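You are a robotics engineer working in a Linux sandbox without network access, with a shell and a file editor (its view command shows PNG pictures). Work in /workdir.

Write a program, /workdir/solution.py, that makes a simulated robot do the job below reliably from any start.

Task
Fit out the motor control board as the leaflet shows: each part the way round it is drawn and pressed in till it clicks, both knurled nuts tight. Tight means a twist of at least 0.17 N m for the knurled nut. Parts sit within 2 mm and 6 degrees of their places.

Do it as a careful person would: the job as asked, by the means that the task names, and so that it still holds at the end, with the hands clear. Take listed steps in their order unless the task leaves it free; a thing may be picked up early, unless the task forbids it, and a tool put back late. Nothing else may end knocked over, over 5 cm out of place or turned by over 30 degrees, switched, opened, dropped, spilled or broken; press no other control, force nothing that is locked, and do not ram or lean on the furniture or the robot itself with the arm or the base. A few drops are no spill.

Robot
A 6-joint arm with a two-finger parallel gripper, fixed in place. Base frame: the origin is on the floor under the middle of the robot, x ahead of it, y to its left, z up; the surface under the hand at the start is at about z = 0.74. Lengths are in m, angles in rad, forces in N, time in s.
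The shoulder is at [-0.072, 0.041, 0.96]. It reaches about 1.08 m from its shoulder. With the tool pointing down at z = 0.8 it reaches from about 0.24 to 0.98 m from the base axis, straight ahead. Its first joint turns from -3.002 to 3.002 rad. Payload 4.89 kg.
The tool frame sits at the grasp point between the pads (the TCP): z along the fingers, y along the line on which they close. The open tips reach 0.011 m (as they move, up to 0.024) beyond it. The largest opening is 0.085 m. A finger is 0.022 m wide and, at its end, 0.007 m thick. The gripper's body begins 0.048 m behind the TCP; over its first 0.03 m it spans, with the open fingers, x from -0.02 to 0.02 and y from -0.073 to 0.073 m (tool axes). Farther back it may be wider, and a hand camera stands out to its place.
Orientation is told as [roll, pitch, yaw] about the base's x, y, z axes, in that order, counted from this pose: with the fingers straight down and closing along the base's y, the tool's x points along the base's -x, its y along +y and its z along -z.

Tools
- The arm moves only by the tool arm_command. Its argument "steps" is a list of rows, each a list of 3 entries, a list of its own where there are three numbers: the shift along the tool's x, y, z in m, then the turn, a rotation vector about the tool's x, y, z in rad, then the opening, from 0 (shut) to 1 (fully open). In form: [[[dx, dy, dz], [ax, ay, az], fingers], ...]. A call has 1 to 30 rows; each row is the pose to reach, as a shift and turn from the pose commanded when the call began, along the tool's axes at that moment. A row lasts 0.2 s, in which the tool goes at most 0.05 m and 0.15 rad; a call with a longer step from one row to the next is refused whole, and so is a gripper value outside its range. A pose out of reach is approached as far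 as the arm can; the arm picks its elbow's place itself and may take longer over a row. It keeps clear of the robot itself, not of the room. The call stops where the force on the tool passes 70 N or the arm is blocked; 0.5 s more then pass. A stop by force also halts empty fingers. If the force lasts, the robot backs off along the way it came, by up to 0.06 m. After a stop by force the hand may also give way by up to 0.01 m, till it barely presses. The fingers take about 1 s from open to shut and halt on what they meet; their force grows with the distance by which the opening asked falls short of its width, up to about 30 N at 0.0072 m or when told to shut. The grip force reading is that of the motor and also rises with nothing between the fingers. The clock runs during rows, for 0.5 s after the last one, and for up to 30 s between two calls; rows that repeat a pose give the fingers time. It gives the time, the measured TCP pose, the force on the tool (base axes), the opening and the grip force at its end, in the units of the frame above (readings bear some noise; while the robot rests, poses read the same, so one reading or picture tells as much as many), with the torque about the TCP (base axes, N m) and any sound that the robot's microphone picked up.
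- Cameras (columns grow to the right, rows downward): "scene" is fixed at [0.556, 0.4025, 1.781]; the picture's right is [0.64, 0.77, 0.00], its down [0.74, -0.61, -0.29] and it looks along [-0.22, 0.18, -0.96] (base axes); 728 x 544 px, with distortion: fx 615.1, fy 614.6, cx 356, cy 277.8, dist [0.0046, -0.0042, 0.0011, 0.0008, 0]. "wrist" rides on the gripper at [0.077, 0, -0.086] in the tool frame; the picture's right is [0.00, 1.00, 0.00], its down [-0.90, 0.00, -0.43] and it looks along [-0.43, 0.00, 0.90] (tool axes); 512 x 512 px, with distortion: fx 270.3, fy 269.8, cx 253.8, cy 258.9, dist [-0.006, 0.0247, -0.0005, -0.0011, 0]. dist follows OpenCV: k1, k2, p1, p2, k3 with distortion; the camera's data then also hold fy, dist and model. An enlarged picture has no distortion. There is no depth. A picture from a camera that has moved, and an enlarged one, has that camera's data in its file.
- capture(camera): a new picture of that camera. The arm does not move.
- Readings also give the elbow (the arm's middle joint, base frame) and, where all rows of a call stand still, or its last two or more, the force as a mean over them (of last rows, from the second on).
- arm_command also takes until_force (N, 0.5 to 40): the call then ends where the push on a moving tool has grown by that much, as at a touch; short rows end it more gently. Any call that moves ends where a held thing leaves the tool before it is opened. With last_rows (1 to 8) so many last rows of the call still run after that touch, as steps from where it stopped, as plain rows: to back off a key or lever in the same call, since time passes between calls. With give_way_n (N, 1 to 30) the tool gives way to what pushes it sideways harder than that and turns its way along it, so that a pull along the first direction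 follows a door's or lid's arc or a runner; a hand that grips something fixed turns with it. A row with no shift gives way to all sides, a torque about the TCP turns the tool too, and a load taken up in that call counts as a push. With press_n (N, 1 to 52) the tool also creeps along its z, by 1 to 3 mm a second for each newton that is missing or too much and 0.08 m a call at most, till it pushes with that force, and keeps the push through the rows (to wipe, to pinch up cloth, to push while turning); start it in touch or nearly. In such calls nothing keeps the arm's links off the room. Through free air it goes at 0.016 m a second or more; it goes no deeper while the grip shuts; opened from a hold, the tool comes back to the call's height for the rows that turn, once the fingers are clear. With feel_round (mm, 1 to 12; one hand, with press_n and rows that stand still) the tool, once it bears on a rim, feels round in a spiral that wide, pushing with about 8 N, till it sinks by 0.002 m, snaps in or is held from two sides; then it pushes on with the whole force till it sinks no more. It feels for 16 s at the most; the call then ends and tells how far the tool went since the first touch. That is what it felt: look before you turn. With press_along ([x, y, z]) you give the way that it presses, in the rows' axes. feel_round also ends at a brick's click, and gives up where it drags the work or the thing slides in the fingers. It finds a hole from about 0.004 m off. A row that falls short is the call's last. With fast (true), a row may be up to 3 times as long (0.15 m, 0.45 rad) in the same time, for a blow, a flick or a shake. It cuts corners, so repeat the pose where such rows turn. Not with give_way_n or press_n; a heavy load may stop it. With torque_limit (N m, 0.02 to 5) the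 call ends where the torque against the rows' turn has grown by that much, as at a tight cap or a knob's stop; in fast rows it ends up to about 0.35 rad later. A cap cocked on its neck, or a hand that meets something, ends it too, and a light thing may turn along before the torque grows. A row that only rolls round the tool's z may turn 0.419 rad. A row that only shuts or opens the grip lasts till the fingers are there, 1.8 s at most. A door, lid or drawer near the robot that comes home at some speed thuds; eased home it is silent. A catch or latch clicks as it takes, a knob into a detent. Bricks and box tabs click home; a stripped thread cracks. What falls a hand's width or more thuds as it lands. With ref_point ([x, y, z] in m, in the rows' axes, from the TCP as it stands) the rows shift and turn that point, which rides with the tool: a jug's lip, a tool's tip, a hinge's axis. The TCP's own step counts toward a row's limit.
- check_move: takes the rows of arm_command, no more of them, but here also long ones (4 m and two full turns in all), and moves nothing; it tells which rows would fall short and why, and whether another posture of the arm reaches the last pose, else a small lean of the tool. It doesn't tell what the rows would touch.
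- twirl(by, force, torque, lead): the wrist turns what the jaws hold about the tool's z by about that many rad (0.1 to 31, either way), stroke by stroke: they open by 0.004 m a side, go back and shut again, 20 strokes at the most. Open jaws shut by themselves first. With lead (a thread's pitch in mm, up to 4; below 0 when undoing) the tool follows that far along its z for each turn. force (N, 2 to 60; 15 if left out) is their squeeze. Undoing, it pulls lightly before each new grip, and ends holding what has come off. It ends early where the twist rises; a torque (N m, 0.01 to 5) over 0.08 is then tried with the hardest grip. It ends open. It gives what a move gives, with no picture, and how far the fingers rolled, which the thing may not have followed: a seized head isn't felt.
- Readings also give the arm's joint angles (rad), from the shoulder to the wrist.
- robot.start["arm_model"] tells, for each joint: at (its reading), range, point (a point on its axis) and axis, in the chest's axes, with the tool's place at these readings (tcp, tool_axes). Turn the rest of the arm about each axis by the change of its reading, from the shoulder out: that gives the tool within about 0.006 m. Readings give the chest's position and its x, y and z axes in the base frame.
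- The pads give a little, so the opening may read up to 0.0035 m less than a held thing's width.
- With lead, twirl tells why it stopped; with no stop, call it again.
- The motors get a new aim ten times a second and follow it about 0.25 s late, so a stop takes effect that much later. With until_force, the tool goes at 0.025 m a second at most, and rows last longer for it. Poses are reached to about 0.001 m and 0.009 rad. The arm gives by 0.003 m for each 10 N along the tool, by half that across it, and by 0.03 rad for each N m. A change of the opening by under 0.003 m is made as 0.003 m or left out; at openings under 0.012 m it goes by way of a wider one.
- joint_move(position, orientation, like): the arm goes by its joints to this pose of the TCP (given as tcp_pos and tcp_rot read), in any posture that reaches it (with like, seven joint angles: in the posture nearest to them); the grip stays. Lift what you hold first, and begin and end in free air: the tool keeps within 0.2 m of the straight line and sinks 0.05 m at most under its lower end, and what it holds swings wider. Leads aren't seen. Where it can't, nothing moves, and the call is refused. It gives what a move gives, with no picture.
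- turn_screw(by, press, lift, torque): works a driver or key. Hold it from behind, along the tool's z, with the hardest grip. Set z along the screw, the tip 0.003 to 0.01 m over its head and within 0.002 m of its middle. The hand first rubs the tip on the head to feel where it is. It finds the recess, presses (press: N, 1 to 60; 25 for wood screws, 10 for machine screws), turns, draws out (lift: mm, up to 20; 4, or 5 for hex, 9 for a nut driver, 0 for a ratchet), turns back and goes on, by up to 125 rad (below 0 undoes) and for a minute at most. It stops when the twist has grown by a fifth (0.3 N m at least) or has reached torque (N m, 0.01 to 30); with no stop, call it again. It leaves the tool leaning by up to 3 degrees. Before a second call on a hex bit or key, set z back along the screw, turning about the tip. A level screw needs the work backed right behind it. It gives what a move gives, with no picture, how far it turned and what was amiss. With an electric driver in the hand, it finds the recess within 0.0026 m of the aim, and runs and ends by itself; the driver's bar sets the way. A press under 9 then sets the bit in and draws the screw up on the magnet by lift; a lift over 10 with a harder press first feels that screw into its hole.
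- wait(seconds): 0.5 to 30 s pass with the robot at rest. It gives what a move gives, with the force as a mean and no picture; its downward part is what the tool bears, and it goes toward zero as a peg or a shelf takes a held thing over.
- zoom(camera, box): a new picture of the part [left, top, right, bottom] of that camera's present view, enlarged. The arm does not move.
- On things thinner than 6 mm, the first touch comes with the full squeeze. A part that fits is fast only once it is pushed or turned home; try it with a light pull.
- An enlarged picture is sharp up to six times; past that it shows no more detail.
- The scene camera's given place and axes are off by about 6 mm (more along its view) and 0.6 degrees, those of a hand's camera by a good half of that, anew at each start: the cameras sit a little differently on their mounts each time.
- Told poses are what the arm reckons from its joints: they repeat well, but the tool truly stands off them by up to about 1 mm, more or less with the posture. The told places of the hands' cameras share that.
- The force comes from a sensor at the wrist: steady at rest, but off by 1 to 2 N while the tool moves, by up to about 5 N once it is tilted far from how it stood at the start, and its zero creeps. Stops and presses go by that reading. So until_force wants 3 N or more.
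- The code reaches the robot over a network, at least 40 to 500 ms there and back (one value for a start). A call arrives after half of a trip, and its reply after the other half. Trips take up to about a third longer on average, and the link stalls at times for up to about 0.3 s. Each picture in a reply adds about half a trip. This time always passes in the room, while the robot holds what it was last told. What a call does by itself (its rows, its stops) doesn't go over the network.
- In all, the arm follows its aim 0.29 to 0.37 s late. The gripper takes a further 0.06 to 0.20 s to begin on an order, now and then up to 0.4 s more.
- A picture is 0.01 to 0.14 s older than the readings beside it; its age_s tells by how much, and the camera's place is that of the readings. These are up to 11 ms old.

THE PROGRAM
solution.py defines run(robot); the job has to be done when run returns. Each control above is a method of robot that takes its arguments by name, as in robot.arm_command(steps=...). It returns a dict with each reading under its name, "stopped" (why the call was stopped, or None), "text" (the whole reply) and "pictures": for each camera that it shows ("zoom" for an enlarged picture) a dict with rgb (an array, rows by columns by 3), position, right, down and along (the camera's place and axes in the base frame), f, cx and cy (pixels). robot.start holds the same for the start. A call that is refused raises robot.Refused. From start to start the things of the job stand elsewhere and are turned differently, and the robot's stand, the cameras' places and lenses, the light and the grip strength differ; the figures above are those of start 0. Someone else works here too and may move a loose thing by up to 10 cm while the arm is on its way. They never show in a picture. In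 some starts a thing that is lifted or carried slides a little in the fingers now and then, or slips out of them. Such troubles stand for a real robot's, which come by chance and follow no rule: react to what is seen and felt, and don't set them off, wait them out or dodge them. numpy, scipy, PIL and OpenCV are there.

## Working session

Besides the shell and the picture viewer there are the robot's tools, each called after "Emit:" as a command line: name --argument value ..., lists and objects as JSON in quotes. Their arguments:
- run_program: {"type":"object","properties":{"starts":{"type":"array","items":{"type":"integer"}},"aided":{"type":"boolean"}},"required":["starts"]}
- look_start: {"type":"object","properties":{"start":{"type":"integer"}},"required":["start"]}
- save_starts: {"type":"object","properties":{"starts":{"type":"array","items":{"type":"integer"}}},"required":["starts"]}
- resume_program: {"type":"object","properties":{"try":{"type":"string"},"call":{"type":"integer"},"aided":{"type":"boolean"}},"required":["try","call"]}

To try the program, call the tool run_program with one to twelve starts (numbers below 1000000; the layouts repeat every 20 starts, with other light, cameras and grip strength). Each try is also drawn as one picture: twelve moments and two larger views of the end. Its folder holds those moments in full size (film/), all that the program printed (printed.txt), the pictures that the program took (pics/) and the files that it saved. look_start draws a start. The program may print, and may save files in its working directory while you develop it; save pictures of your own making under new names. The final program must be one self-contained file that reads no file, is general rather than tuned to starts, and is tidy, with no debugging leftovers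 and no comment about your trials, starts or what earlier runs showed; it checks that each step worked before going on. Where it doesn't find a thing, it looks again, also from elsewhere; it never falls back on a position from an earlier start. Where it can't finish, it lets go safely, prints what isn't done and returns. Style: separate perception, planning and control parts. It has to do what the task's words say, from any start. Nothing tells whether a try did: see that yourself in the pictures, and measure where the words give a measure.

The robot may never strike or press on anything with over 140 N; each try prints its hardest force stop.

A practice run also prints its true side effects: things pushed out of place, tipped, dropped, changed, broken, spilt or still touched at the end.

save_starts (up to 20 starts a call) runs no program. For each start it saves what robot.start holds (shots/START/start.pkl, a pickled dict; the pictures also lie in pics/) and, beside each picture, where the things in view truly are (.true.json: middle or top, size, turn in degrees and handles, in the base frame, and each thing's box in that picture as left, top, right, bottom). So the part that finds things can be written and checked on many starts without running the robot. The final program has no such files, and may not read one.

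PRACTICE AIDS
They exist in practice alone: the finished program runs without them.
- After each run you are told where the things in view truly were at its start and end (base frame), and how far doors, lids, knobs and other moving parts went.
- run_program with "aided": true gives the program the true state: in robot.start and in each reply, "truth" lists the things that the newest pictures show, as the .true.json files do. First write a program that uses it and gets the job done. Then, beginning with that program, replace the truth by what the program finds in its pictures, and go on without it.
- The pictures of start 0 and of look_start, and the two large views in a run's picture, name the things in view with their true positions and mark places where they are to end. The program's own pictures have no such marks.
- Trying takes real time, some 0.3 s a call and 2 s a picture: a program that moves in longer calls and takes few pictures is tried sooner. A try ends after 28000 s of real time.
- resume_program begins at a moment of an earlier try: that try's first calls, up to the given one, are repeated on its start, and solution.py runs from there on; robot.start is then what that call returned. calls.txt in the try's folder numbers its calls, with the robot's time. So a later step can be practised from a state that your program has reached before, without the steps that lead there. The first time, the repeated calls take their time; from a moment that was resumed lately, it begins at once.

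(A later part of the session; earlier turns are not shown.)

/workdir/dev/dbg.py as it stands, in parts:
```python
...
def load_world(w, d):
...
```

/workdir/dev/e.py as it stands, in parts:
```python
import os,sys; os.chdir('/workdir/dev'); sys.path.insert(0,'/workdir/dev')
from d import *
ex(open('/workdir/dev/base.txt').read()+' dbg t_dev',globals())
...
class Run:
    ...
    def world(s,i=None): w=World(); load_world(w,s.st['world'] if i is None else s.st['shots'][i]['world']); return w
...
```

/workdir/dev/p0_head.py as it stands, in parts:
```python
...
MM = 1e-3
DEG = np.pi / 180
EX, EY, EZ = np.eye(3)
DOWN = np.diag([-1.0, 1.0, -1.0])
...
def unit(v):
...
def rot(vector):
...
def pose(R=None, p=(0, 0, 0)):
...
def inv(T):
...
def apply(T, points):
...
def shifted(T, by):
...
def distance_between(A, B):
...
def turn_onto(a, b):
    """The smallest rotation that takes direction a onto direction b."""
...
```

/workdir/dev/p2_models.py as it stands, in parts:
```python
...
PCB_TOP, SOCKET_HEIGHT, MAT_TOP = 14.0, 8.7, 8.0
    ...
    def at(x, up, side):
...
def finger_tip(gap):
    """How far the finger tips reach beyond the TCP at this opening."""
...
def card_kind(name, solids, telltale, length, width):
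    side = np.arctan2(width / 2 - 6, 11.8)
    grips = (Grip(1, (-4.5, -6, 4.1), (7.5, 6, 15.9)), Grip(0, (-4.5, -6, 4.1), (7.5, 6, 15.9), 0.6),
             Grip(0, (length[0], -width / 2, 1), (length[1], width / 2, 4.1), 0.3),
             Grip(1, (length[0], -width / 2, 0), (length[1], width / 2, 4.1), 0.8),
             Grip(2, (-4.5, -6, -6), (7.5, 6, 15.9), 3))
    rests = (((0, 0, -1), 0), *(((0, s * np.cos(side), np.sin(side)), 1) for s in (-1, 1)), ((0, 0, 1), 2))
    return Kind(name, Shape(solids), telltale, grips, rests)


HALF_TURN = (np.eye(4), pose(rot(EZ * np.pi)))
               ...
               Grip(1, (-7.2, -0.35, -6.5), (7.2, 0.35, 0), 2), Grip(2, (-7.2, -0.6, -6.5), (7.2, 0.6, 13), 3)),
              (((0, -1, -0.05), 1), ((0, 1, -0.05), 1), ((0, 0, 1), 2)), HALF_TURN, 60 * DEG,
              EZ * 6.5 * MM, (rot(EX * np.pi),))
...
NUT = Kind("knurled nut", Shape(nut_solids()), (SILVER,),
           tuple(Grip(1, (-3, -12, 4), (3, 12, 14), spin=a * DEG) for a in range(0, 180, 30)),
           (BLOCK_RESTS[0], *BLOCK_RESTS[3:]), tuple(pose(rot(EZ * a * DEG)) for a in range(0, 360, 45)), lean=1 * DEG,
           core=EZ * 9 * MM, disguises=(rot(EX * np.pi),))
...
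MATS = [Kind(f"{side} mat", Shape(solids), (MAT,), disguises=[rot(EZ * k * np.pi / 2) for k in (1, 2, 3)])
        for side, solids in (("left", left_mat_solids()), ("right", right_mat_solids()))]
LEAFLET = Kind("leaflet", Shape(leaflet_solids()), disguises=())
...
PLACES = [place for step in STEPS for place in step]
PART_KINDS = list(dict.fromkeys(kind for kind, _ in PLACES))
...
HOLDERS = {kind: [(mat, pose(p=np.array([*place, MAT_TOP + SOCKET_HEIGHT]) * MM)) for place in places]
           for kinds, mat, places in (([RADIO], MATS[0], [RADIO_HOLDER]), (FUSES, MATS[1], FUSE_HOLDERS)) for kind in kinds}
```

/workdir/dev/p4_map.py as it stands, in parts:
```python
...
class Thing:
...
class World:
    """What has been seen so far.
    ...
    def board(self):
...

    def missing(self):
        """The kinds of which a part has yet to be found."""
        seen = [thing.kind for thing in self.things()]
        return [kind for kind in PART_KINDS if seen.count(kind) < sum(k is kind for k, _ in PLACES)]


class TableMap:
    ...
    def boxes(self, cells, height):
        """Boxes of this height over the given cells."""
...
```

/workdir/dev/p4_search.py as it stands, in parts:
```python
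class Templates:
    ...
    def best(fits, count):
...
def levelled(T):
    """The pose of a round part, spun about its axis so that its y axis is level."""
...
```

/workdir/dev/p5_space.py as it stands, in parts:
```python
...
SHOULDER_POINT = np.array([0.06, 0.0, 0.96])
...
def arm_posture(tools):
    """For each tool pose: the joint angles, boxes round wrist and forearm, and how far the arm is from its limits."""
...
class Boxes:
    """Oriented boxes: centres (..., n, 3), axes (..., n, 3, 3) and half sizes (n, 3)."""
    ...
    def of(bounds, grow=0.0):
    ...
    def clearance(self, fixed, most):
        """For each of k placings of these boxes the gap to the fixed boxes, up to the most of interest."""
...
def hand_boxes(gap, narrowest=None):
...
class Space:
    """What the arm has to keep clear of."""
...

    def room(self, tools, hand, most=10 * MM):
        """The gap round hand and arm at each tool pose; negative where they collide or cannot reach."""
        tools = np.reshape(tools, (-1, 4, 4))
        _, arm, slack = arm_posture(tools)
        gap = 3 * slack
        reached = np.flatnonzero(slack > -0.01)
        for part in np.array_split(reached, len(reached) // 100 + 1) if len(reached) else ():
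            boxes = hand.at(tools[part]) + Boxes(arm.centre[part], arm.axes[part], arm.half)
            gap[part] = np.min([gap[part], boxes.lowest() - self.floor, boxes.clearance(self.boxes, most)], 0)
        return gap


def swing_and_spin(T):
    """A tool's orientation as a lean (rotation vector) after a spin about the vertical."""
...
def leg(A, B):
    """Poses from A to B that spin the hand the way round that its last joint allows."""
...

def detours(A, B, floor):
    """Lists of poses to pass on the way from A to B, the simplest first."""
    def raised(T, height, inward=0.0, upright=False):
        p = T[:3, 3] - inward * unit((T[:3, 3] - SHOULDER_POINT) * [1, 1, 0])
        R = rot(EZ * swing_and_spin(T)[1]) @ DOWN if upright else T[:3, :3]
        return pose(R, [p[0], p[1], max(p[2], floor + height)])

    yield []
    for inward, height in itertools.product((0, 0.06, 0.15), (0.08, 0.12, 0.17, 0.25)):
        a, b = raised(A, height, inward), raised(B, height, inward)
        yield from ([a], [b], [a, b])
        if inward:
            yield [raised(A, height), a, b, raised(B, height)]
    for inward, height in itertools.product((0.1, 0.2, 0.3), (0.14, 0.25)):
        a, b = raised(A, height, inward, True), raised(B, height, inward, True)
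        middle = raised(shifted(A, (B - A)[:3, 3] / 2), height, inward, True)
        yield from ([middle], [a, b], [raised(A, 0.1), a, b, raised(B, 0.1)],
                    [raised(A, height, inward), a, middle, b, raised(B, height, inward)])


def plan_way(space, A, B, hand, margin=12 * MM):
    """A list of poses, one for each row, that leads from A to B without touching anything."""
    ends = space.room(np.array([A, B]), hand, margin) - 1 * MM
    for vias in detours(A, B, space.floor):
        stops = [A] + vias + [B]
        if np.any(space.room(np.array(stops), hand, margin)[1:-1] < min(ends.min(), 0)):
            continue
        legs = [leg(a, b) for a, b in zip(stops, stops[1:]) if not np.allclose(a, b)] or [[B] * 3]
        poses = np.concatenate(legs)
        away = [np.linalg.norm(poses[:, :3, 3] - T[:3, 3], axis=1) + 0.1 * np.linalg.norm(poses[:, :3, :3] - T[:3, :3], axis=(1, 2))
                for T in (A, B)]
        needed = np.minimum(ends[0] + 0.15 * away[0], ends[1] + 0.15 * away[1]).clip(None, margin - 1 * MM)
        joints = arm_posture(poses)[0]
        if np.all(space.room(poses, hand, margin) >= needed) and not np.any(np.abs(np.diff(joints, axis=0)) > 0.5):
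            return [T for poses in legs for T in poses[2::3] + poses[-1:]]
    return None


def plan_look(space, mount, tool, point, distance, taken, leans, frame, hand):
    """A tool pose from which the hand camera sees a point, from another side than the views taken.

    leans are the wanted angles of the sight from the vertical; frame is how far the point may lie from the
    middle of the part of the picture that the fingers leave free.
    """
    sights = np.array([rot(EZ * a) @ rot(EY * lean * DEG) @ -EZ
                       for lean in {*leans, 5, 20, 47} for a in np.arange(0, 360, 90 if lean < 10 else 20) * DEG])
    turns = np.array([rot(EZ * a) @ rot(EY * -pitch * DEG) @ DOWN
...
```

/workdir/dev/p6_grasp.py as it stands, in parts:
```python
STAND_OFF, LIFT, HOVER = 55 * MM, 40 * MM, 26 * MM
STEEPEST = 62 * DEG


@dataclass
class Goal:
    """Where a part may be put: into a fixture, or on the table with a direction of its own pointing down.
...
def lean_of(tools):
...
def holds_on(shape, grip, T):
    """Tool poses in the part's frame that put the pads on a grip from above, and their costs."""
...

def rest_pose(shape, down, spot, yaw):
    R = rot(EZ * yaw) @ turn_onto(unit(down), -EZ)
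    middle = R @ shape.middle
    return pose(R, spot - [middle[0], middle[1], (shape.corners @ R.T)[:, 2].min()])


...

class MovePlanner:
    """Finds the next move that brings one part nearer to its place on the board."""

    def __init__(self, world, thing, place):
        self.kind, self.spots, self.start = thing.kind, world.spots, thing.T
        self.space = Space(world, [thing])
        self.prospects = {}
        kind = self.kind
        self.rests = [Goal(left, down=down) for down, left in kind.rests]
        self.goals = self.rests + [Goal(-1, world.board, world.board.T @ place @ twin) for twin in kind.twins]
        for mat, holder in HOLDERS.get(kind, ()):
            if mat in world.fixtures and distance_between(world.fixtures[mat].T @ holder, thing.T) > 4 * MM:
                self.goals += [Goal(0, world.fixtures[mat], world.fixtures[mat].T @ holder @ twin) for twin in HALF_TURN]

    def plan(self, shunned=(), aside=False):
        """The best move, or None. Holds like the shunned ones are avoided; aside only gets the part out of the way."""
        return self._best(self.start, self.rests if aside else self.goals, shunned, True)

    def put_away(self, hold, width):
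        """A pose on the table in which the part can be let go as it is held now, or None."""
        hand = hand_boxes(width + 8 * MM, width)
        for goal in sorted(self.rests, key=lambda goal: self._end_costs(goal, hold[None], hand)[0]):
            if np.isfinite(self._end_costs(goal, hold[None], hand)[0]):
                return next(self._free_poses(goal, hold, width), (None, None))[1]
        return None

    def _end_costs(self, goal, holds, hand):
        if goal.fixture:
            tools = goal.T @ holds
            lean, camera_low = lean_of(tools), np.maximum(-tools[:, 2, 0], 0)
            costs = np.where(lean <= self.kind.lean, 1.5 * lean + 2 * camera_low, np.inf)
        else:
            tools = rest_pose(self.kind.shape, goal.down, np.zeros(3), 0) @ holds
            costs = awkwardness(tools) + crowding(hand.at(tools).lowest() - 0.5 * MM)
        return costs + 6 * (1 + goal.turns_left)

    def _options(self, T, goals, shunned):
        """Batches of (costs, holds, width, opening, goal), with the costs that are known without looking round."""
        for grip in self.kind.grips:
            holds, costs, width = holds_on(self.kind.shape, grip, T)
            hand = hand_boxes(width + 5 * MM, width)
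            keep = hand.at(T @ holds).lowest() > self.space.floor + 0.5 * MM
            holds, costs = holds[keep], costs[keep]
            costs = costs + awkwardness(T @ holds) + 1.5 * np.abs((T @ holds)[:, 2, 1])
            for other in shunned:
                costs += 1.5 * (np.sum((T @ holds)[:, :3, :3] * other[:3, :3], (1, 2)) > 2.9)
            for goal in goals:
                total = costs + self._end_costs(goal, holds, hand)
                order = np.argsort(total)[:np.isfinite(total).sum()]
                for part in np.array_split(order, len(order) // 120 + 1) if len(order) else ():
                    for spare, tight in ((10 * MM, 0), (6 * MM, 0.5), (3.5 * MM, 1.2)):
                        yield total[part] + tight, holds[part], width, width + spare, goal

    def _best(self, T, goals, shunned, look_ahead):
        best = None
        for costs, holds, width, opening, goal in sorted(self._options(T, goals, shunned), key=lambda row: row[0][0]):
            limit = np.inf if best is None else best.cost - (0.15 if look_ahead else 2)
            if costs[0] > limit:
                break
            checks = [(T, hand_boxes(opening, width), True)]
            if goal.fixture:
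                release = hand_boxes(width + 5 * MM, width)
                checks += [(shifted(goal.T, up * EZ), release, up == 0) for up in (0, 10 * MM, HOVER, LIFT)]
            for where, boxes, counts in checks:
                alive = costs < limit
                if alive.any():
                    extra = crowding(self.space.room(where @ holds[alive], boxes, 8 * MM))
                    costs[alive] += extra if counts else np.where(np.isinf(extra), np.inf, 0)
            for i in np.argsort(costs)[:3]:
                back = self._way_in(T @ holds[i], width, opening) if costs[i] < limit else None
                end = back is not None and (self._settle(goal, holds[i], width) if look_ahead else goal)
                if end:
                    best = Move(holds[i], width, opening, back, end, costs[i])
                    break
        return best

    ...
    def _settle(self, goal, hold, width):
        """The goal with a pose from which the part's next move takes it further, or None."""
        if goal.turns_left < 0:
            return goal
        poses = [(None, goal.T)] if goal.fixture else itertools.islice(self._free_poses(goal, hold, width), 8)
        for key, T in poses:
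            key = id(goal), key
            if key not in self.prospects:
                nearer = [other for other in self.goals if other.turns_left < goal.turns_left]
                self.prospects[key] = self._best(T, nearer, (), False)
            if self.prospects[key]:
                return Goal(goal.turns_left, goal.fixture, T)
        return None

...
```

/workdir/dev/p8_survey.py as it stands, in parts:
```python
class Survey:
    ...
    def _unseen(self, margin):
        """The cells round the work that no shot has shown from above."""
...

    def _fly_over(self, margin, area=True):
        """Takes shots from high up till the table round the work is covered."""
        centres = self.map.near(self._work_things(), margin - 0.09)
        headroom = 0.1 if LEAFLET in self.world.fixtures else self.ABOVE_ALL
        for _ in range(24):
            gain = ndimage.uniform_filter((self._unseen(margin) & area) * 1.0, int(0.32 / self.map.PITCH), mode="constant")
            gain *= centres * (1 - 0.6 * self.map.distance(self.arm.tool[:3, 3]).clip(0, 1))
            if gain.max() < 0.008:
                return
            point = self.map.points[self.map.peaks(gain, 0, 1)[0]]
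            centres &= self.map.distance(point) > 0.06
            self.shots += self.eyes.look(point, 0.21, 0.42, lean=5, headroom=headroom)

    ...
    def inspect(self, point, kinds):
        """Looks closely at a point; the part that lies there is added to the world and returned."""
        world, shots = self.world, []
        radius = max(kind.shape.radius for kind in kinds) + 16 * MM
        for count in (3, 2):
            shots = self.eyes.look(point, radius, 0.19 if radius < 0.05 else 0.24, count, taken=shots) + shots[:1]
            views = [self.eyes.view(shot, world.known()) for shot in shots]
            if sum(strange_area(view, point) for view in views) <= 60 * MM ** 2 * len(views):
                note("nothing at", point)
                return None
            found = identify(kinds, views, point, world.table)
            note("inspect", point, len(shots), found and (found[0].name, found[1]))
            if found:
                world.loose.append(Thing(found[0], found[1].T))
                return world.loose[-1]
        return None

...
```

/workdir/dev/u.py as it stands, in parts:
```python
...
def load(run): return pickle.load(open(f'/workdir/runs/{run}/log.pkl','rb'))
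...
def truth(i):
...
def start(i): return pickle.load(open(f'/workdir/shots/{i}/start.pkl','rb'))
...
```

```bash
cd /workdir/dev; cp p6_grasp.py p6_old.txt; python3 - <<'EOF'
s=open('p5_space.py').read()
s=s.replace('''    def room(self, tools, hand, most=10 * MM):
        """The gap round hand and arm at each tool pose; negative where they collide or cannot reach."""
        tools = np.reshape(tools, (-1, 4, 4))
        _, arm, slack = arm_posture(tools)
        gap = 3 * slack
        reached = np.flatnonzero(slack > -0.01)
''','''    def room(self, tools, hand, most=10 * MM, strain=3):
        """The gap round hand and arm at each tool pose; negative where they collide or cannot reach.

        Being near the arm's limits counts as a gap of strain times the distance from them.
        """
        tools = np.reshape(tools, (-1, 4, 4))
        _, arm, slack = arm_posture(tools)
        gap = np.minimum(strain * (slack + 2 * MM) - 6 * MM, most)
        reached = np.flatnonzero(gap > -0.01)
''')
a=s.index('def detours'); b=s.index('def plan_look')
s=s[:a]+'''def detours(A, B, floor):
    """Lists of poses to pass on the way from A to B, the simplest first."""
    def raised(T, height, inward=0.0, upright=False):
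        p = T[:3, 3] - inward * unit((T[:3, 3] - SHOULDER_POINT) * [1, 1, 0])
        R = rot(EZ * swing_and_spin(T)[1]) @ DOWN if upright else T[:3, :3]
        return pose(R, [p[0], p[1], max(p[2], floor + height)])

    yield []
    for inward, height in itertools.product((0, 0.06, 0.15), (0.08, 0.12, 0.17, 0.25)):
        a, b = raised(A, height, inward), raised(B, height, inward)
        yield from ([a], [b], [a, b], [raised(A, 0.1), a, b, raised(B, 0.1)])
    for inward, height in itertools.product((0.1, 0.2, 0.3), (0.14, 0.25)):
        a, b = raised(A, height, inward, True), raised(B, height, inward, True)
        middle = raised(shifted(A, (B - A)[:3, 3] / 2), height, inward, True)
        yield from ([middle], [a, b], [raised(A, 0.1), a, b, raised(B, 0.1)],
                    [raised(A, height, inward), a, middle, b, raised(B, height, inward)])
    random = np.random.default_rng(0)
    for _ in range(150):
        a, b = (shifted(raised(T, 0.12, 0.08), random.uniform(-1, 1, 3) * [0.12, 0.12, 0.05]) for T in (A, B))
        yield [raised(A, random.uniform(0.05, 0.1)), a, raised(a, 0.15, 0.1, True),
               raised(b, 0.15, 0.1, True), b, raised(B, random.uniform(0.05, 0.1))]


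def plan_way(space, A, B, hand, margin=12 * MM):
    """A list of poses, one for each row, that leads from A to B without touching anything.

    Near the two ends it need not keep more room than they have.
    """
    def room(poses):
        return space.room(poses, hand, margin, 30)

    ends = room([A, B]) - 1 * MM
    for vias in detours(A, B, space.floor):
        stops = [A] + vias + [B]
        if np.any(room(stops) < min(ends.min(), 0)):
            continue
        legs = [leg(a, b) for a, b in zip(stops, stops[1:]) if not np.allclose(a, b)] or [[B] * 3]
        poses = np.concatenate(legs)
        away = [np.linalg.norm((poses - T)[:, :3, 3] * [1, 1, 0.15], axis=1)
                + 0.1 * np.linalg.norm((poses - T)[:, :3, :3], axis=(1, 2)) for T in (A, B)]
        needed = np.minimum(ends[0] + 0.1 * away[0], ends[1] + 0.1 * away[1]).clip(None, margin - 1 * MM)
        jumps = np.abs(np.diff(arm_posture(poses)[0], axis=0)) > 0.5
        if not jumps.any() and all(np.all(room(poses[k::4]) >= needed[k::4]) for k in range(min(4, len(poses)))):
            return [T for poses in legs for T in poses[2::3] + poses[-1:]]
    return None


'''+s[b:]
open('p5_space.py','w').write(s)

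s=open('p6_grasp.py').read()
s=s.replace('''def rest_pose(''','''@cache
def skin(shape):
    """Points spread evenly over a shape's faces."""
    spacing = max(0.9 * MM, shape.radius / 45)
    points = []
    for a, b, c, d in shape.quads:
        s, t = (np.linspace(0, 1, 2 + int(np.linalg.norm(side) / spacing)) for side in (b - a, d - a))
        near, far = a + np.outer(s, b - a), d + np.outer(s, c - d)
        points.append((near + t[:, None, None] * (far - near)).reshape(-1, 3))
    points = np.concatenate(points)
    return points[np.unique(np.round(points / spacing), axis=0, return_index=True)[1]]


def pinches(shape, T):
    """Batches of (holds, costs, width) that squeeze a part level from any side, by whatever stands out there."""
    points, middle = apply(T, skin(shape)), apply(T, shape.middle)
    for yaw in np.arange(0, 180, 10) * DEG:
        across, y = rot(EZ * yaw).T[:2]
        along, wide = (points - middle) @ across, points @ y
        offsets, heights = (g.ravel() for g in np.meshgrid(np.linspace(along.min(), along.max(), 11)[1:-1],
                                                           np.array([0.8, 2.5, 5, 9]) * MM))
        batches = {}
        for lean in np.arange(-55, 56, 11) * DEG:
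            z = across * np.sin(lean) - EZ * np.cos(lean)
            x = np.cross(y, z)
            tips = middle + np.outer(offsets, across) + x * 11 * MM * np.sign(x[2]) * min(abs(lean) / 0.4, 1)
            tips[:, 2] = points[:, 2].min() + heights + 11 * MM * abs(x[2])
            inside = np.minimum((tips @ z)[:, None] - points @ z, 11 * MM - np.abs((tips @ x)[:, None] - points @ x))
            for tip, depth in zip(tips, inside):
                between = np.flatnonzero(depth > 0)
                if len(between) < 20:
                    continue
                low, high = wide[between].min(), wide[between].max()
                sides = [between[np.abs(wide[between] - face) < 0.4 * MM] for face in (low, high)]
                a, b = (points[side].mean(0) for side in sides)
                skew, bite = np.linalg.norm(np.cross(b - a, y)) / (high - low + 1e-6), min(depth[side].max() for side in sides)
                if skew < 0.45 and bite > 1.5 * MM and 3 * MM < high - low < 60 * MM:
                    width = np.ceil((high - low) / MM) * MM
                    p = tip + y * ((low + high) / 2 - tip @ y) - finger_tip(width) * z
                    cost = 4 * skew + 3 * MM / bite + 30 * np.linalg.norm(((a + b) / 2 - middle) @ across)
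                    batches.setdefault(width, []).extend((pose(np.c_[s * x, s * y, z], p), cost) for s in (-1, 1))
        for width, rows in batches.items():
            holds = inv(T) @ np.array([tool for tool, _ in rows])
            free = hand_boxes(width + 10 * MM, width + 1 * MM).at(holds).clearance(Boxes.of(shape.boxes), 1 * MM) > -0.1 * MM
            if free.any():
                yield holds[free], np.array([cost for _, cost in rows])[free] + 4, width


def rest_pose(''')
a=s.index('class MovePlanner'); b=s.index('    def put_away')
s=s[:a]+'''class MovePlanner:
    """Finds the next move that brings one part nearer to its place on the board."""

    def __init__(self, world, thing, place, shunned=()):
        self.kind, self.spots, self.start, self.shunned = thing.kind, world.spots, thing.T, shunned
        self.space = Space(world, [thing])
        self.prospects = {}
        kind = self.kind
        self.rests = [Goal(left, down=down) for down, left in kind.rests]
        self.goals = self.rests + [Goal(-1, world.board, world.board.T @ place @ twin) for twin in kind.twins]
        for mat, holder in HOLDERS.get(kind, ()):
            if mat in world.fixtures and distance_between(world.fixtures[mat].T @ holder, thing.T) > 4 * MM:
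                self.goals += [Goal(0, world.fixtures[mat], world.fixtures[mat].T @ holder @ twin) for twin in HALF_TURN]

    def plan(self):
        """The best move by one of the part's own grips, or None. Holds like the shunned ones are avoided."""
        return self._best(self.start, self.goals, self._grips(self.start), True)

    def relocate(self):
        """A move by any hold that takes the part to a free spot, as it lies or tipped so that it falls over."""
        down = -self.start[2, :3]
        sides = [unit(np.cross(down, axis)) for axis in np.eye(3)[np.argsort(np.abs(down))[:2]]]
        goals = [Goal(AS_IT_LIES, down=down)] + [Goal(TIPPED, down=rot(s * side * 50 * DEG) @ down) for side in sides for s in (-1, 1)]
        return self._best(self.start, goals, [*self._grips(self.start), *pinches(self.kind.shape, self.start)], True)

    def _grips(self, T):
        return [holds_on(self.kind.shape, grip, T) for grip in self.kind.grips]

'''+s[b:]
s=s.replace('''    def _options(self, T, goals, shunned):''','''    def _options(self, T, goals, grips):''')
s=s.replace('''        for grip in self.kind.grips:
            holds, costs, width = holds_on(self.kind.shape, grip, T)
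''','''        for holds, costs, width in grips:
''')
s=s.replace("for other in shunned:","for other in self.shunned:")
s=s.replace("def _best(self, T, goals, shunned, look_ahead):","def _best(self, T, goals, grips, look_ahead):").replace("self._options(T, goals, shunned)","self._options(T, goals, grips)")
s=s.replace("self.prospects[key] = self._best(T, nearer, (), False)","self.prospects[key] = goal.turns_left == TIPPED or self._best(T, nearer, self._grips(T), False)")
s=s.replace("STEEPEST = 62 * DEG\n","STEEPEST = 62 * DEG\nAS_IT_LIES, TIPPED = 3, 4\n")
open('p6_grasp.py','w').write(s)

s=open('p2_models.py').read()
s=s.replace("(((0, -1, -0.05), 1), ((0, 1, -0.05), 1), ((0, 0, 1), 2)), HALF_TURN","(((0, -1, -0.05), 1), ((0, 1, -0.05), 1)), HALF_TURN")
s=s.replace(", *(((0, s * np.cos(side), np.sin(side)), 1) for s in (-1, 1)), ((0, 0, 1), 2))",", *(((0, s * np.cos(side), np.sin(side)), 1) for s in (-1, 1)))")
open('p2_models.py','w').write(s)

s=open('p4_map.py').read()
s=s.replace('''    def missing(self):''','''    def add(self, kind, T):
        """Adds a loose part; one that all but touches the table or a mat is taken to lie on it."""
        low = apply(T, kind.shape.corners)[:, 2].min() - self.table
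        rise = min((-low, MAT_TOP * MM - low), key=abs)
        T = shifted(T, EZ * rise * (abs(rise) < 1.5 * MM))
        self.loose.append(Thing(kind, levelled(T) if kind is NUT else T))
        return self.loose[-1]

    def missing(self):''')
open('p4_map.py','w').write(s)
s=open('p8_survey.py').read()
s=s.replace('''                world.loose.append(Thing(found[0], found[1].T))
                return world.loose[-1]''','''                return world.add(found[0], found[1].T)''')
s=s.replace("def _fly_over(self, margin, area=True):","def _fly_over(self, margin):").replace("(self._unseen(margin) & area) * 1.0","self._unseen(margin) * 1.0")
open('p8_survey.py','w').write(s)
EOF
cat > t_plan.py <<'EOF'
exec(open('/workdir/dev/e.py').read())
from scipy.spatial import ConvexHull
EMB=pickle.load(open('embedded.pkl','rb'))
def way(w,A,B,boxes,tag,without=()):
    t0=time.time(); p=plan_way(Space(w),A,B,boxes)
    if p is None:
        sp=Space(w); print('      NO WAY',tag,A[:3,3],B[:3,3],'lean %.0f %.0f'%(lean_of(A)/DEG,lean_of(B)/DEG),'room',sp.room([A,B],boxes,.03)*1e3,*arm_posture(np.array([A,B]))[0],arm_posture(np.array([A,B]))[2]*1e3); return ''
    h=max(T[2,3] for T in p)-w.table
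    return (' %s^%.0f'%(tag,h*1e3) if h>.15 else '')+(' SLOW%.0f'%(time.time()-t0) if time.time()-t0>2 else '')
def stable(kind):
    P=kind.shape.corners; H=ConvexHull(P); c=np.average(kind.shape.boxes.mean(1),0,np.prod(np.ptp(kind.shape.boxes,axis=1),1)); out=[]
    for eq in np.unique(np.round(H.equations,5),axis=0):
        n,d=eq[:3],eq[3]; q=c-(c@n+d)*n
        m=(H.equations[:,:3]@q+H.equations[:,3]); oth=H.equations[:,:3]@n<.9999
        if m.max()<2e-5 and not any(n@o>.98 for o in out): out.append(unit(n))
    return out
def fall(kind,T,w):
    d=-T[2,:3]; S=stable(kind); S=[x for x in S if x@d<.8 or True]; 
    flat=[np.array(x[0],float) for x in kind.rests]; n=max(flat+[x for x in S if x@d>.9],key=lambda x:unit(x)@d)
    R=turn_onto(T[:3,:3]@unit(n),-EZ)@T[:3,:3]; m=apply(T,kind.shape.middle); U=pose(R,m-R@kind.shape.middle)
    return shifted(U,EZ*(w.table-apply(U,kind.shape.corners)[:,2].min()))
def fit_place(w,num,tool):
    kind,place=PLACES[num]; line_=kind.name.split()[0][:4]+':'; n=0
    for k in range(6):
        ps=[(MovePlanner(w,t,place),t) for t in w.loose if t.kind is kind]; t0=time.time()
        opts=[(p.plan(),t) for p,t in ps]; opts=[o for o in opts if o[0]] or [o for o in [(p.relocate(),t) for p,t in ps] if o[0]]
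        if not opts:
            t=ps[0][1]; w.loose.remove(t); w.seated[num]=place; return line_+' NO PLAN %s down %s'%(t.middle,-t.T[2,:3]),n,tool
        m,t=min(opts,key=lambda o:o[0].cost); a,b=t.T@m.hold,m.goal.T@m.hold; n+=1
        line_+='[%s%.0f>%.0f%s c%.1f'%('' if m.opening-m.width>.009 else '!'*(1+(m.opening-m.width<.005)),np.sign(a[2,0])*lean_of(a)/DEG,np.sign(b[2,0])*lean_of(b)/DEG,'H' if m.goal.fixture and m.goal.turns_left==0 else {3:' RELOC',4:' RELOC-TIP'}.get(m.goal.turns_left,''),m.cost-6*(1+m.goal.turns_left))
        if time.time()-t0>4: line_+=' T%.0f'%(time.time()-t0)
        line_+=way(w,tool,shifted(a,m.back*STAND_OFF),hand_boxes(m.opening),'to'); w.loose.remove(t)
        line_+=way(w,shifted(a,LIFT*EZ),shifted(b,(HOVER if m.goal.fixture else LIFT)*EZ),hand_boxes(m.width)+Boxes.of(kind.shape.boxes).at(inv(m.hold)),'carry')+']'
        tool=shifted(b,LIFT*EZ)
        if m.goal.turns_left<0: w.seated[num]=inv(w.board.T)@m.goal.T; return line_,n,tool
        w.add(kind,fall(kind,m.goal.T,w) if m.goal.turns_left==TIPPED else m.goal.T)
    return line_+' NO END',n,tool
def layout(s):
    w=World(); load_world(w,EMB[s]['world']); w.spots=EMB[s]['spots']; L=w.loose; w.loose=[]
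    for t in L: w.add(t.kind,t.T)
    return w
if __name__=='__main__' and sys.argv[1:]:
  for s in map(int,sys.argv[1:]):
    w=layout(s); tool=pose(DOWN,[.5,.3,1.]); out=[]; T0=time.time(); N=0
    for num in range(len(PLACES)):
        l,n,tool=fit_place(w,num,tool); out.append(l); N+=n
    print(s,'%d moves %.0fs'%(N,time.time()-T0),' '.join(l for l in out if 'NO' in l or 'RELOC' in l or 'SLOW' in l or 'fuse' in l or l[:4] in ('yell','blue','red:')),flush=True)
EOF
export OMP_NUM_THREADS=1; (python3 t_plan.py 0 1 2 3 4 5 6 7 8 > /tmp/pa.txt 2>&1 &) ; python3 t_plan.py 9 10 11 12 13 14 15 16 17 > /tmp/pb.txt 2>&1; sleep 30; cat /tmp/pa.txt /tmp/pb.txt
```

```text
0 30 moves 15s yell:[-47>40 c4.8] blue:[42>-45H c5.8][0>0 c0.8] red:[-37>50H c4.9][0>0 c0.8] fan: NO PLAN [0.62 0.9  0.75] down [ 0.  0. -1.]
1 30 moves 12s yell:[-28>-28 c4.5 to^170 carry^170][-47>40 c4.8] blue:[-42>45H c4.7][0>0 c0.8] red:[-42>45H c4.6][0>0 c0.8]
2 35 moves 24s moto:[-46>4 RELOC-TIP c2.7 T8][-42>50 c2.4][0>0 c0.5] yell:[-47>40 c4.2] blue:[-2>-2 c2.4][-42>45H c4.7][-0>0 c0.8] red:[1>2 c2.3][-42>45H c4.7][0>0 c0.8]
3 35 moves 17s moto:[2>2 RELOC c3.4][-48>55 c4.4][0>0 c0.5] yell:[57>-30 c6.1] blue:[-42>45H c4.7][0>0 c0.8] red:[-47>40H c4.8][-0>0 c0.8]
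4 31 moves 13s yell:[52>-35 c6.0] blue:[-28>-2 c3.1][-47>40 c4.8] red:[52>-35 c5.8]
5 35 moves 23s moto:[!-8>-8 RELOC c4.5][-43>60 c4.4][-0>0 c0.5] yell:[-42>45 c4.9] blue:[-40>10 RELOC-TIP c2.9 T8][-47>40H c4.7][-0>0 c0.8] red:[!-37>-37 c5.4][-47>40H c4.7][0>0 c0.8]
6 34 moves 13s moto:[-0>-0 RELOC c1.2][35>-47 c2.8][48>-50 c3.5][0>0 c0.5] yell:[-47>40 c4.3] blue:[11>11 RELOC c7.4][61>-25 c5.8] red:[-42>45H c4.6][-0>0 c0.8]
7 33 moves 15s yell:[-47>40 c4.3] blue:[-47>40H c4.3][-0>0 c0.8] red:[-42>45H c4.7][0>0 c0.8]
8 29 moves 15s yell: NO PLAN [0.98 0.26 0.74] down [ 0.01  1.   -0.06] blue:[-41>45 c4.6] red:[-46>40 c4.7]
9 27 moves 16s yell:[!!-3>-3 c5.2][-47>40 c4.8] blue:[-47>40H c4.8][0>0 c0.8] red: NO PLAN [0.97 0.35 0.74] down [ 0.   -1.   -0.06]
10 35 moves 16s yell:[-48>40 c4.3] blue:[!37>-50H c7.7][-0>0 c0.8] red:[2>2 c2.6][-42>45H c4.7][-0>0 c0.8]
11 28 moves 14s yell:[-47>40 c4.5] blue:[-42>45H c4.7][0>0 c1.0] red: NO PLAN [ 0.87 -0.47  0.74] down [-0.    1.   -0.05]
12 34 moves 15s moto:[12>12 RELOC c1.9][-43>60 c4.4][0>0 c0.5] yell:[-47>40 c4.6] blue:[-42>45H c4.7][0>0 c0.8] red:[3>3 c3.0][-42>45H c4.7][-0>0 c0.8]
13 34 moves 26s moto:[-21>29 RELOC-TIP c2.4 T12][57>-35 c2.4][-0>0 c0.5] yell:[-42>45 c4.8] blue:[37>-50H c6.4][0>0 c0.8] red:[-7>-7 c3.8][-42>45H c4.7][-0>0 c0.8]
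14 34 moves 16s yell:[22>22 RELOC c7.7][-47>40 c4.8] blue:[-43>45H c4.7][-0>0 c0.8] red:[55>55 RELOC c9.3 to^170][-43>45H c4.7][0>0 c0.8]
15 33 moves 17s yell:[-39>30 c4.6] blue:[-3>-3 c2.6][-42>45 c4.7] red:[-47>40 c4.7 to^250 carry^250]
16 33 moves 20s yell:[-33>-33 RELOC c7.4][57>-55 c7.6] blue:[-45>5 RELOC-TIP c2.3 T6][-47>40H c4.7][-0>0 c0.8] red:[-47>40H c4.7][-0>0 c0.8]
17 32 moves 17s yell:[-47>40 c4.3] blue:[-42>45H c4.7][-0>0 c0.8] red: NO PLAN [1.01 0.28 0.74] down [ 0.01 -1.   -0.05]
```

```bash
cd /workdir/dev; cat > /tmp/q.py <<'EOF'
import sys; sys.argv=sys.argv[:1]
exec(open('/workdir/dev/t_plan.py').read())
print([ {k:v for k,v in t.items()} for t in truth(9) if 'leaf' in t['name']])
for s,name in ((8,'yellow'),(9,'red'),(11,'red'),(17,'red'),(0,'bridge')):
    w=layout(s); t=[t for t in w.loose if name in t.kind.name][0]; L=w.fixtures[LEAFLET].T
    sp=Space(w,[t]); best=[]; n=0
    for holds,costs,width in pinches(t.kind.shape,t.T):
        tools=t.T@holds; hand=hand_boxes(width+6*MM,width); n+=len(tools)
        j,arm,slack=arm_posture(tools)
        for i in np.flatnonzero(slack>0):
            B=hand.at(tools[i:i+1])+Boxes(arm.centre[i:i+1],arm.axes[i:i+1],arm.half)
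            best.append((B.clearance(sp.boxes,.02)[0],slack[i],i,tools[i],B))
    best.sort(key=lambda r:-min(r[0],3*r[1]))
    print(s,name,'in leaflet frame',apply(inv(L),t.middle)*1e3,'shoulder',apply(inv(L),SHOULDER_POINT)*1e3,n,'reach',len(best))
    for c,sl,i,T,B in best[:3]:
        per=[B[[k]].clearance(sp.boxes,.02)[0] for k in range(len(B.half))]; k=int(np.argmin(per))
        print('   clear %.1f slack %.1f'%(c*1e3,sl*1e3),'z',L[:3,:3].T@T[:3,2],'x',L[:3,:3].T@T[:3,0],'box',k,apply(inv(L),B.centre[0,k])*1e3)
EOF
OMP_NUM_THREADS=1 python3 /tmp/q.py
```

```text
[]
8 yellow in leaflet frame [243.85  50.81   1.54] shoulder [-222.7  -785.48  218.56] 1018 reach 234
   clear -3.7 slack 54.3 z [-0.29  0.63 -0.72] x [-0.3   0.65  0.7 ] box 6 [260.4   19.63  42.75]
   clear -3.7 slack 54.3 z [-0.29  0.63 -0.72] x [ 0.3  -0.65 -0.7 ] box 6 [260.4   19.63  42.75]
   clear -9.8 slack 61.1 z [-0.18  0.67 -0.72] x [-0.19  0.69  0.7 ] box 6 [253.76  26.17  42.76]
9 red in leaflet frame [263.59 103.48   2.3 ] shoulder [-110.85 -795.65  213.34] 736 reach 158
   clear -3.5 slack 50.8 z [-0.31  0.63 -0.71] x [-0.32  0.64  0.7 ] box 7 [288.39  49.38  74.18]
   clear -6.1 slack 50.8 z [-0.31  0.63 -0.71] x [ 0.32 -0.64 -0.7 ] box 12 [319.87 -13.62  52.52]
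   clear -7.7 slack 50.4 z [-0.23  0.79 -0.57] x [-0.16  0.54  0.82] box 7 [282.15  36.06  62.01]
11 red in leaflet frame [249.42  91.21   0.57] shoulder [-217.06 -717.37  217.13] 926 reach 310
   clear -22.8 slack 47.9 z [-0.14  0.81 -0.57] x [-0.1   0.56  0.82] box 7 [260.7   14.36  60.79]
   clear -22.8 slack 47.9 z [-0.14  0.81 -0.57] x [ 0.1  -0.56 -0.82] box 7 [260.7   14.36  60.79]
   clear -32.2 slack 28.6 z [-0.19  0.32 -0.93] x [-0.46  0.8   0.37] box 7 [256.94  75.13  88.52]
17 red in leaflet frame [256.49  32.46   0.7 ] shoulder [-206.89 -847.6   218.81] 720 reach 95
   clear -3.6 slack 55.0 z [-0.07  0.69 -0.72] x [-0.07  0.71  0.7 ] box 6 [257.89   2.89  42.1 ]
   clear -3.9 slack 55.0 z [-0.07  0.69 -0.72] x [ 0.07 -0.71 -0.7 ] box 12 [268.2  -96.89  51.33]
   clear -9.8 slack 3.3 z [-0.04  0.38 -0.93] x [-0.09  0.92  0.38] box 6 [256.38  17.95  48.89]
0 bridge in leaflet frame [310.74  59.98   6.46] shoulder [-257.71 -833.98  215.72] 1534 reach 16
   clear -10.7 slack 3.9 z [ 0.45  0.53 -0.72] x [-0.47 -0.54 -0.7 ] box 7 [275.47  17.42  76.2 ]
   clear -11.3 slack 3.6 z [ 0.45  0.53 -0.72] x [-0.47 -0.54 -0.7 ] box 7 [275.45  17.44  73.7 ]
   clear -11.7 slack 3.4 z [ 0.45  0.53 -0.72] x [-0.47 -0.54 -0.7 ] box 7 [275.44  17.45  72.  ]
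```

View /workdir/runs/015_start9/film.png

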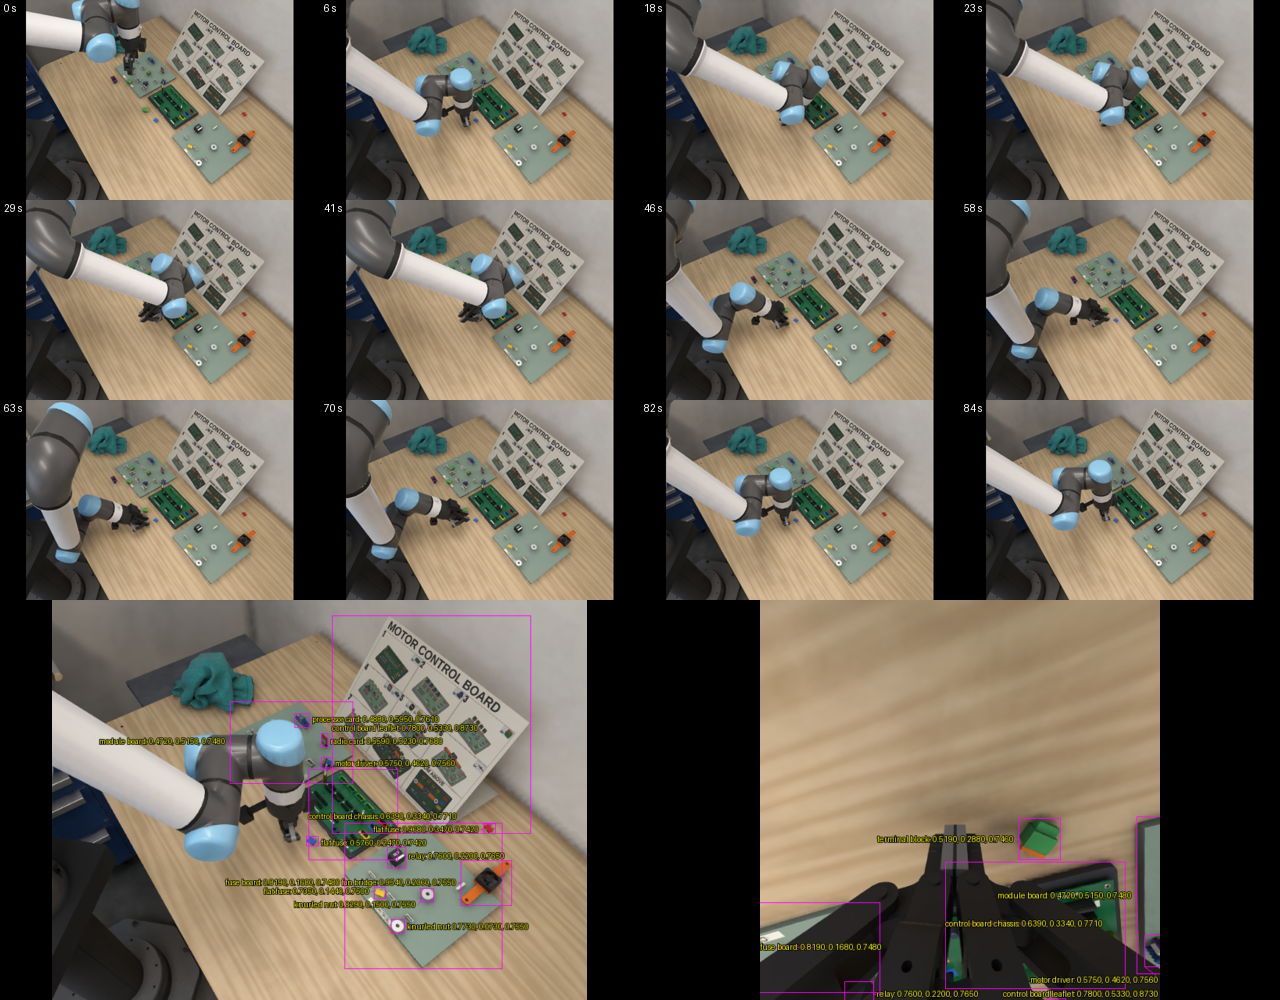

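```bash
cd /workdir/dev; python3 - <<'EOF'
s=open('p6_grasp.py').read()
s=s.replace('''                skew, bite = np.linalg.norm(np.cross(b - a, y)) / (high - low + 1e-6), min(depth[side].max() for side in sides)
                if skew < 0.45 and bite > 1.5 * MM and 3 * MM < high - low < 60 * MM:''','''                skew = np.linalg.norm(np.cross(b - a, y)) / (high - low + 1e-6)
                bite = min(depth[between[np.abs(wide[between] - face) < 3 * MM]].max() for face in (low, high))
                if skew < 0.6 and bite > 1 * MM and 3 * MM < high - low < 60 * MM:''')
s=s.replace("np.array([0.8, 2.5, 5, 9]) * MM","np.array([0.6, 2.5, 5, 9]) * MM")
open('p6_grasp.py','w').write(s)
EOF
OMP_NUM_THREADS=1 python3 /tmp/q.py
```

```text
[]
8 yellow in leaflet frame [243.85  50.81   1.54] shoulder [-222.7  -785.48  218.56] 5186 reach 1446
   clear 3.1 slack 31.5 z [-0.47  0.67 -0.57] x [-0.33  0.47  0.82] box 6 [266.75  21.43  38.68]
   clear 3.0 slack 31.5 z [-0.47  0.67 -0.57] x [-0.33  0.47  0.82] box 7 [287.58  -9.75  63.28]
   clear 2.4 slack 31.1 z [-0.47  0.67 -0.57] x [-0.33  0.47  0.82] box 6 [266.16  23.75  38.69]
9 red in leaflet frame [263.59 103.48   2.3 ] shoulder [-110.85 -795.65  213.34] 4044 reach 941
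   clear 7.7 slack 2.4 z [-0.5   0.48 -0.72] x [-0.52  0.49  0.7 ] box 7 [297.67  63.44  76.01]
   clear 10.0 slack 2.1 z [-0.5   0.48 -0.72] x [-0.52  0.49  0.7 ] box 7 [299.97  62.28  76.  ]
   clear 6.2 slack 5.3 z [-0.59  0.57 -0.57] x [-0.42  0.39  0.82] box 11 [343.08  21.5   47.  ]
11 red in leaflet frame [249.42  91.21   0.57] shoulder [-217.06 -717.37  217.13] 5394 reach 2140
   clear 9.5 slack 3.7 z [-0.53  0.45 -0.72] x [-0.55  0.46  0.69] box 7 [298.15  48.02  72.69]
   clear 9.4 slack 3.1 z [-0.63  0.53 -0.57] x [-0.44  0.37  0.82] box 0 [248.04  68.14  20.83]
   clear 7.5 slack 2.4 z [-0.63  0.53 -0.57] x [-0.44  0.37  0.82] box 0 [246.16  69.69  20.83]
17 red in leaflet frame [256.49  32.46   0.7 ] shoulder [-206.89 -847.6   218.81] 3840 reach 735
   clear 10.5 slack 19.7 z [-0.31  0.63 -0.72] x [-0.31  0.65  0.7 ] box 7 [282.56 -23.87  72.48]
   clear 9.9 slack 19.0 z [-0.31  0.63 -0.72] x [-0.31  0.65  0.7 ] box 2 [236.07   6.02  28.54]
   clear 9.3 slack 43.2 z [-0.19  0.67 -0.72] x [-0.19  0.69  0.7 ] box 6 [266.26  -3.28  41.67]
0 bridge in leaflet frame [310.74  59.98   6.46] shoulder [-257.71 -833.98  215.72] 3816 reach 93
   clear 20.0 slack 9.6 z [ 0.12  0.69 -0.72] x [0.13 0.7  0.7 ] box 0 [282.25  45.54  29.07]
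   clear 20.0 slack 24.8 z [ 0.12  0.69 -0.72] x [0.13 0.7  0.7 ] box 0 [286.48  31.05  24.95]
   clear 10.6 slack 4.4 z [ 0.18  0.52 -0.84] x [0.29 0.78 0.55] box 7 [288.83  -1.56  90.2 ]
```

```bash
cd /workdir/dev; cat > t_mc.py <<'EOF'
import sys; args=sys.argv[1:]; sys.argv=sys.argv[:1]
exec(open('/workdir/dev/t_plan.py').read())
rng=np.random.default_rng(int(args[0])); nums=[int(a) for a in args[2:]] or [1,5,8,9,10,11,12,13,14,15]
for it in range(int(args[1])):
    s=rng.integers(18); w=layout(s); num=nums[it%len(nums)]; kind=PLACES[num][0]
    for k in range(num):
        w.loose.remove([t for t in w.loose if t.kind is PLACES[k][0]][0]); w.seated[k]=PLACES[k][1]
    old=[t for t in w.loose if t.kind is kind]; w.loose=[t for t in w.loose if t.kind is not kind]
    S=stable(kind); sp=Space(w)
    while True:
        down=S[rng.integers(len(S))]; p=old[0].middle+np.r_[rng.uniform(-.08,.08,2),0]; ok=False
        for z in (0,8*MM):
            T=rest_pose(kind.shape,down,np.r_[p[:2],w.table+z],rng.uniform(0,7))
            over=any(np.all(np.abs(apply(inv(w.fixtures[m].T),p)[:2])<[.115,.105]) for m in MATS)
            if over==(z>0) and Boxes.of(kind.shape.boxes).at(shifted(T,.3*MM*EZ)[None]).clearance(sp.boxes,.01)[0]>0: ok=True; break
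        if ok and np.hypot(*(p-SHOULDER_POINT)[:2])<1.0: break
    w.add(kind,T); l,n,_=fit_place(w,num,pose(DOWN,[.5,.3,1.]))
    if 'NO' in l or n>3 or 'SLOW' in l: print(s,'board',apply(inv(w.board.T),p)[:2]*1e3,'r %.2f'%np.hypot(*(p-SHOULDER_POINT)[:2]),'down',down,l,flush=True)
print('done')
EOF
export OMP_NUM_THREADS=1; python3 - <<'EOF'
import sys
exec(open('/workdir/dev/t_plan.py').read())
for k in PART_KINDS: print(k.name,*stable(k))
EOF
(python3 t_plan.py 0 8 9 11 17 > /tmp/pa.txt 2>&1; timeout 400 python3 t_mc.py 2 100 >> /tmp/pa.txt 2>&1 ) &  timeout 500 python3 t_mc.py 1 130 > /tmp/pb.txt 2>&1; wait; cat /tmp/pa.txt /tmp/pb.txt | cut -c1-260
```

```text
motor driver [-1.    0.    0.03] [-0.8   0.    0.59] [-0.76 -0.49  0.43] [-0.76  0.49  0.43] [ 0.   -0.99  0.14] [-0. -0. -1.] [-0. -0.  1.] [-0.    0.99  0.14] [0.98 0.   0.22]
terminal block [-1. -0. -0.] [ 0. -1.  0.] [ 0.   -0.42  0.91] [-0. -0. -1.] [-0.  1.  0.] [1. 0. 0.]
radio card [-1. -0. -0.] [-0. -1.  0.] [-0.  1. -0.] [ 1. -0.  0.]
processor card [-1.  0. -0.] [-0.41  0.    0.91] [-0.   -0.97  0.24] [ 0.  0. -1.] [0. 0. 1.] [0.   0.97 0.24] [ 0.63 -0.    0.77]
yellow fuse [-1. -0. -0.] [-0.   -1.   -0.05] [-0. -0. -1.] [-0. -0.  1.] [-0.    1.   -0.05] [1. 0. 0.]
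blue fuse [-1. -0. -0.] [-0.   -1.   -0.05] [-0. -0. -1.] [-0. -0.  1.] [-0.    1.   -0.05] [1. 0. 0.]
red fuse [-1. -0. -0.] [-0.   -1.   -0.05] [-0. -0. -1.] [-0. -0.  1.] [-0.    1.   -0.05] [1. 0. 0.]
relay [-1. -0. -0.] [ 0. -1.  0.] [-0. -0. -1.] [0. 0. 1.] [ 0.  1. -0.] [ 1. -0. -0.]
fan bridge [-0.   -1.    0.05] [-0. -0. -1.] [-0. -0.  1.] [0.   1.   0.05]
knurled nut [-0.99 -0.13 -0.  ] [-0.99  0.13  0.  ] [-0.92 -0.38  0.  ] [-0.92  0.38  0.  ] [-0.79 -0.61  0.  ] [-0.79  0.61  0.  ] [-0.61 -0.79 -0.  ] [-0.61  0.79  0.  ] [-0.38 -0.92  0.  ] [-0.38  0.92 -0.  ] [-0.13 -0.99 -0.  ] [-0.13  0.99 -0.  ] [-0. -0. -1.] [-0. -0.  1.] [ 0.13 -0.99  0.  ] [0.13 0.99 0.  ] [ 0.38 -0.92 -0.  ] [0.38 0.92 0.  ] [ 0.61 -0.79 -0.  ] [0.61 0.79 0.  ] [ 0.79 -0.61  0.  ] [ 0.79  0.61 -0.  ] [ 0.92 -0.38 -0.  ] [0.92 0.38 0.  ] [ 0.99 -0.13 -0.  ] [ 0.99  0.13 -0.  ]
0 32 moves 14s yell:[-47>40 c4.8] blue:[42>-45H c5.8][0>0 c0.8] red:[-37>50H c4.9][0>0 c0.8] fan:[44>44 RELOC c6.6 carry^250][0>0 c0.5]
8 31 moves 16s yell:[44>44 RELOC c9.6 carry^170][-47>40 c4.8] blue:[-41>45 c4.6] red:[-46>40 c4.7]
9 30 moves 16s yell:[!!-3>-3 c5.2][-47>40 c4.8] blue:[-47>40H c4.8][0>0 c0.8] red:[44>44 RELOC c8.8 carry^170][-31>55H c4.9][-0>0 c0.8]
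11 31 moves 14s yell:[-47>40 c4.5] blue:[-42>45H c4.7][0>0 c1.0] red:[44>44 RELOC c8.7 to^170 carry^150][-42>45H c4.7][-0>0 c1.0]
17 35 moves 18s yell:[-47>40 c4.3] blue:[-42>45H c4.7][-0>0 c0.8] red:[44>44 RELOC c8.7][-42>45H c4.7][0>0 c0.8]
15 board [-21.46 294.  ] r 0.63 down [-0.76 -0.49  0.43] moto:[29>29 RELOC c3.2 to^247][-26>50 c6.6][-38>60 c5.1][0>0 c0.4]
8 board [ 22.71 169.41] r 0.63 down [-0.  1. -0.] radi:[0>0 RELOC c6.7 to^246][0>0 RELOC c5.8][0>0 RELOC c5.8][0>0 RELOC c5.8][0>0 RELOC c5.8][0>0 RELOC c5.8] NO END
10 board [-269.48  140.76] r 0.83 down [-0.  1. -0.] radi:[0>0 RELOC c7.0 to^249][0>0 RELOC c5.8][0>0 RELOC c5.8][0>0 RELOC c5.8][0>0 RELOC c5.8][0>0 RELOC c5.8] NO END
2 board [-215.36   63.93] r 0.84 down [-0.  1. -0.] radi:[0>0 RELOC c5.6 to^241][0>0 RELOC c5.8][0>0 RELOC c5.8][0>0 RELOC c5.8][0>0 RELOC c5.8][0>0 RELOC c5.8] NO END
9 board [-205.99   48.62] r 0.70 down [-0.  1. -0.] radi:[-11>-11 RELOC c7.1 to^239][0>0 RELOC c5.8][0>0 RELOC c5.8][0>0 RELOC c5.8][0>0 RELOC c5.8][0>0 RELOC c5.8] NO END
1 board [-238.14  141.41] r 0.92 down [0. 0. 1.] proc:[0>0 RELOC c6.5 to^243][30>-46 c2.3][-44>60 c4.8][0>0 c0.4]
7 board [-332.48 -204.79] r 0.61 down [-0.8   0.    0.59] moto:[34>-16 RELOC-TIP c1.8 T16 to^238][35>-47 c2.8][48>-50 c3.5][0>0 c0.4]
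10 board [-228.11   75.55] r 0.76 down [-0.  1. -0.] radi:[-0>-0 RELOC c5.6 to^249][0>0 RELOC c5.8][0>0 RELOC c5.8][0>0 RELOC c5.8][0>0 RELOC c5.8][0>0 RELOC c5.8] NO END
done
10 board [-140.99   39.26] r 0.74 down [-0.  1. -0.] radi:[0>0 RELOC c5.5 to^254][0>0 RELOC c5.8][0>0 RELOC c5.8][0>0 RELOC c5.8][0>0 RELOC c5.8][0>0 RELOC c5.8] NO END
5 board [252.87 219.29] r 0.99 down [-0. -0. -1.] yell: NO PLAN [1.01 0.27 0.75] down [-0. -0. -1.]
6 board [-168.56  100.6 ] r 0.91 down [-0.  1. -0.] radi:[-11>-11 RELOC c6.9 to^242][0>0 RELOC c5.8][0>0 RELOC c5.8][0>0 RELOC c5.8][0>0 RELOC c5.8][0>0 RELOC c5.8] NO END
11 board [-249.84  140.82] r 0.72 down [-0.  1. -0.] radi:[-0>-0 RELOC c6.1 to^241][0>0 RELOC c5.8][0>0 RELOC c5.8][0>0 RELOC c5.8][0>0 RELOC c5.8][0>0 RELOC c5.8] NO END
2 board [-198.36   94.64] r 0.86 down [ 0.   -0.42  0.91] term:[0>0 RELOC c2.1 to^242][-35>30 c1.9][-45>45 c2.3][0>0 c0.5]
done
```

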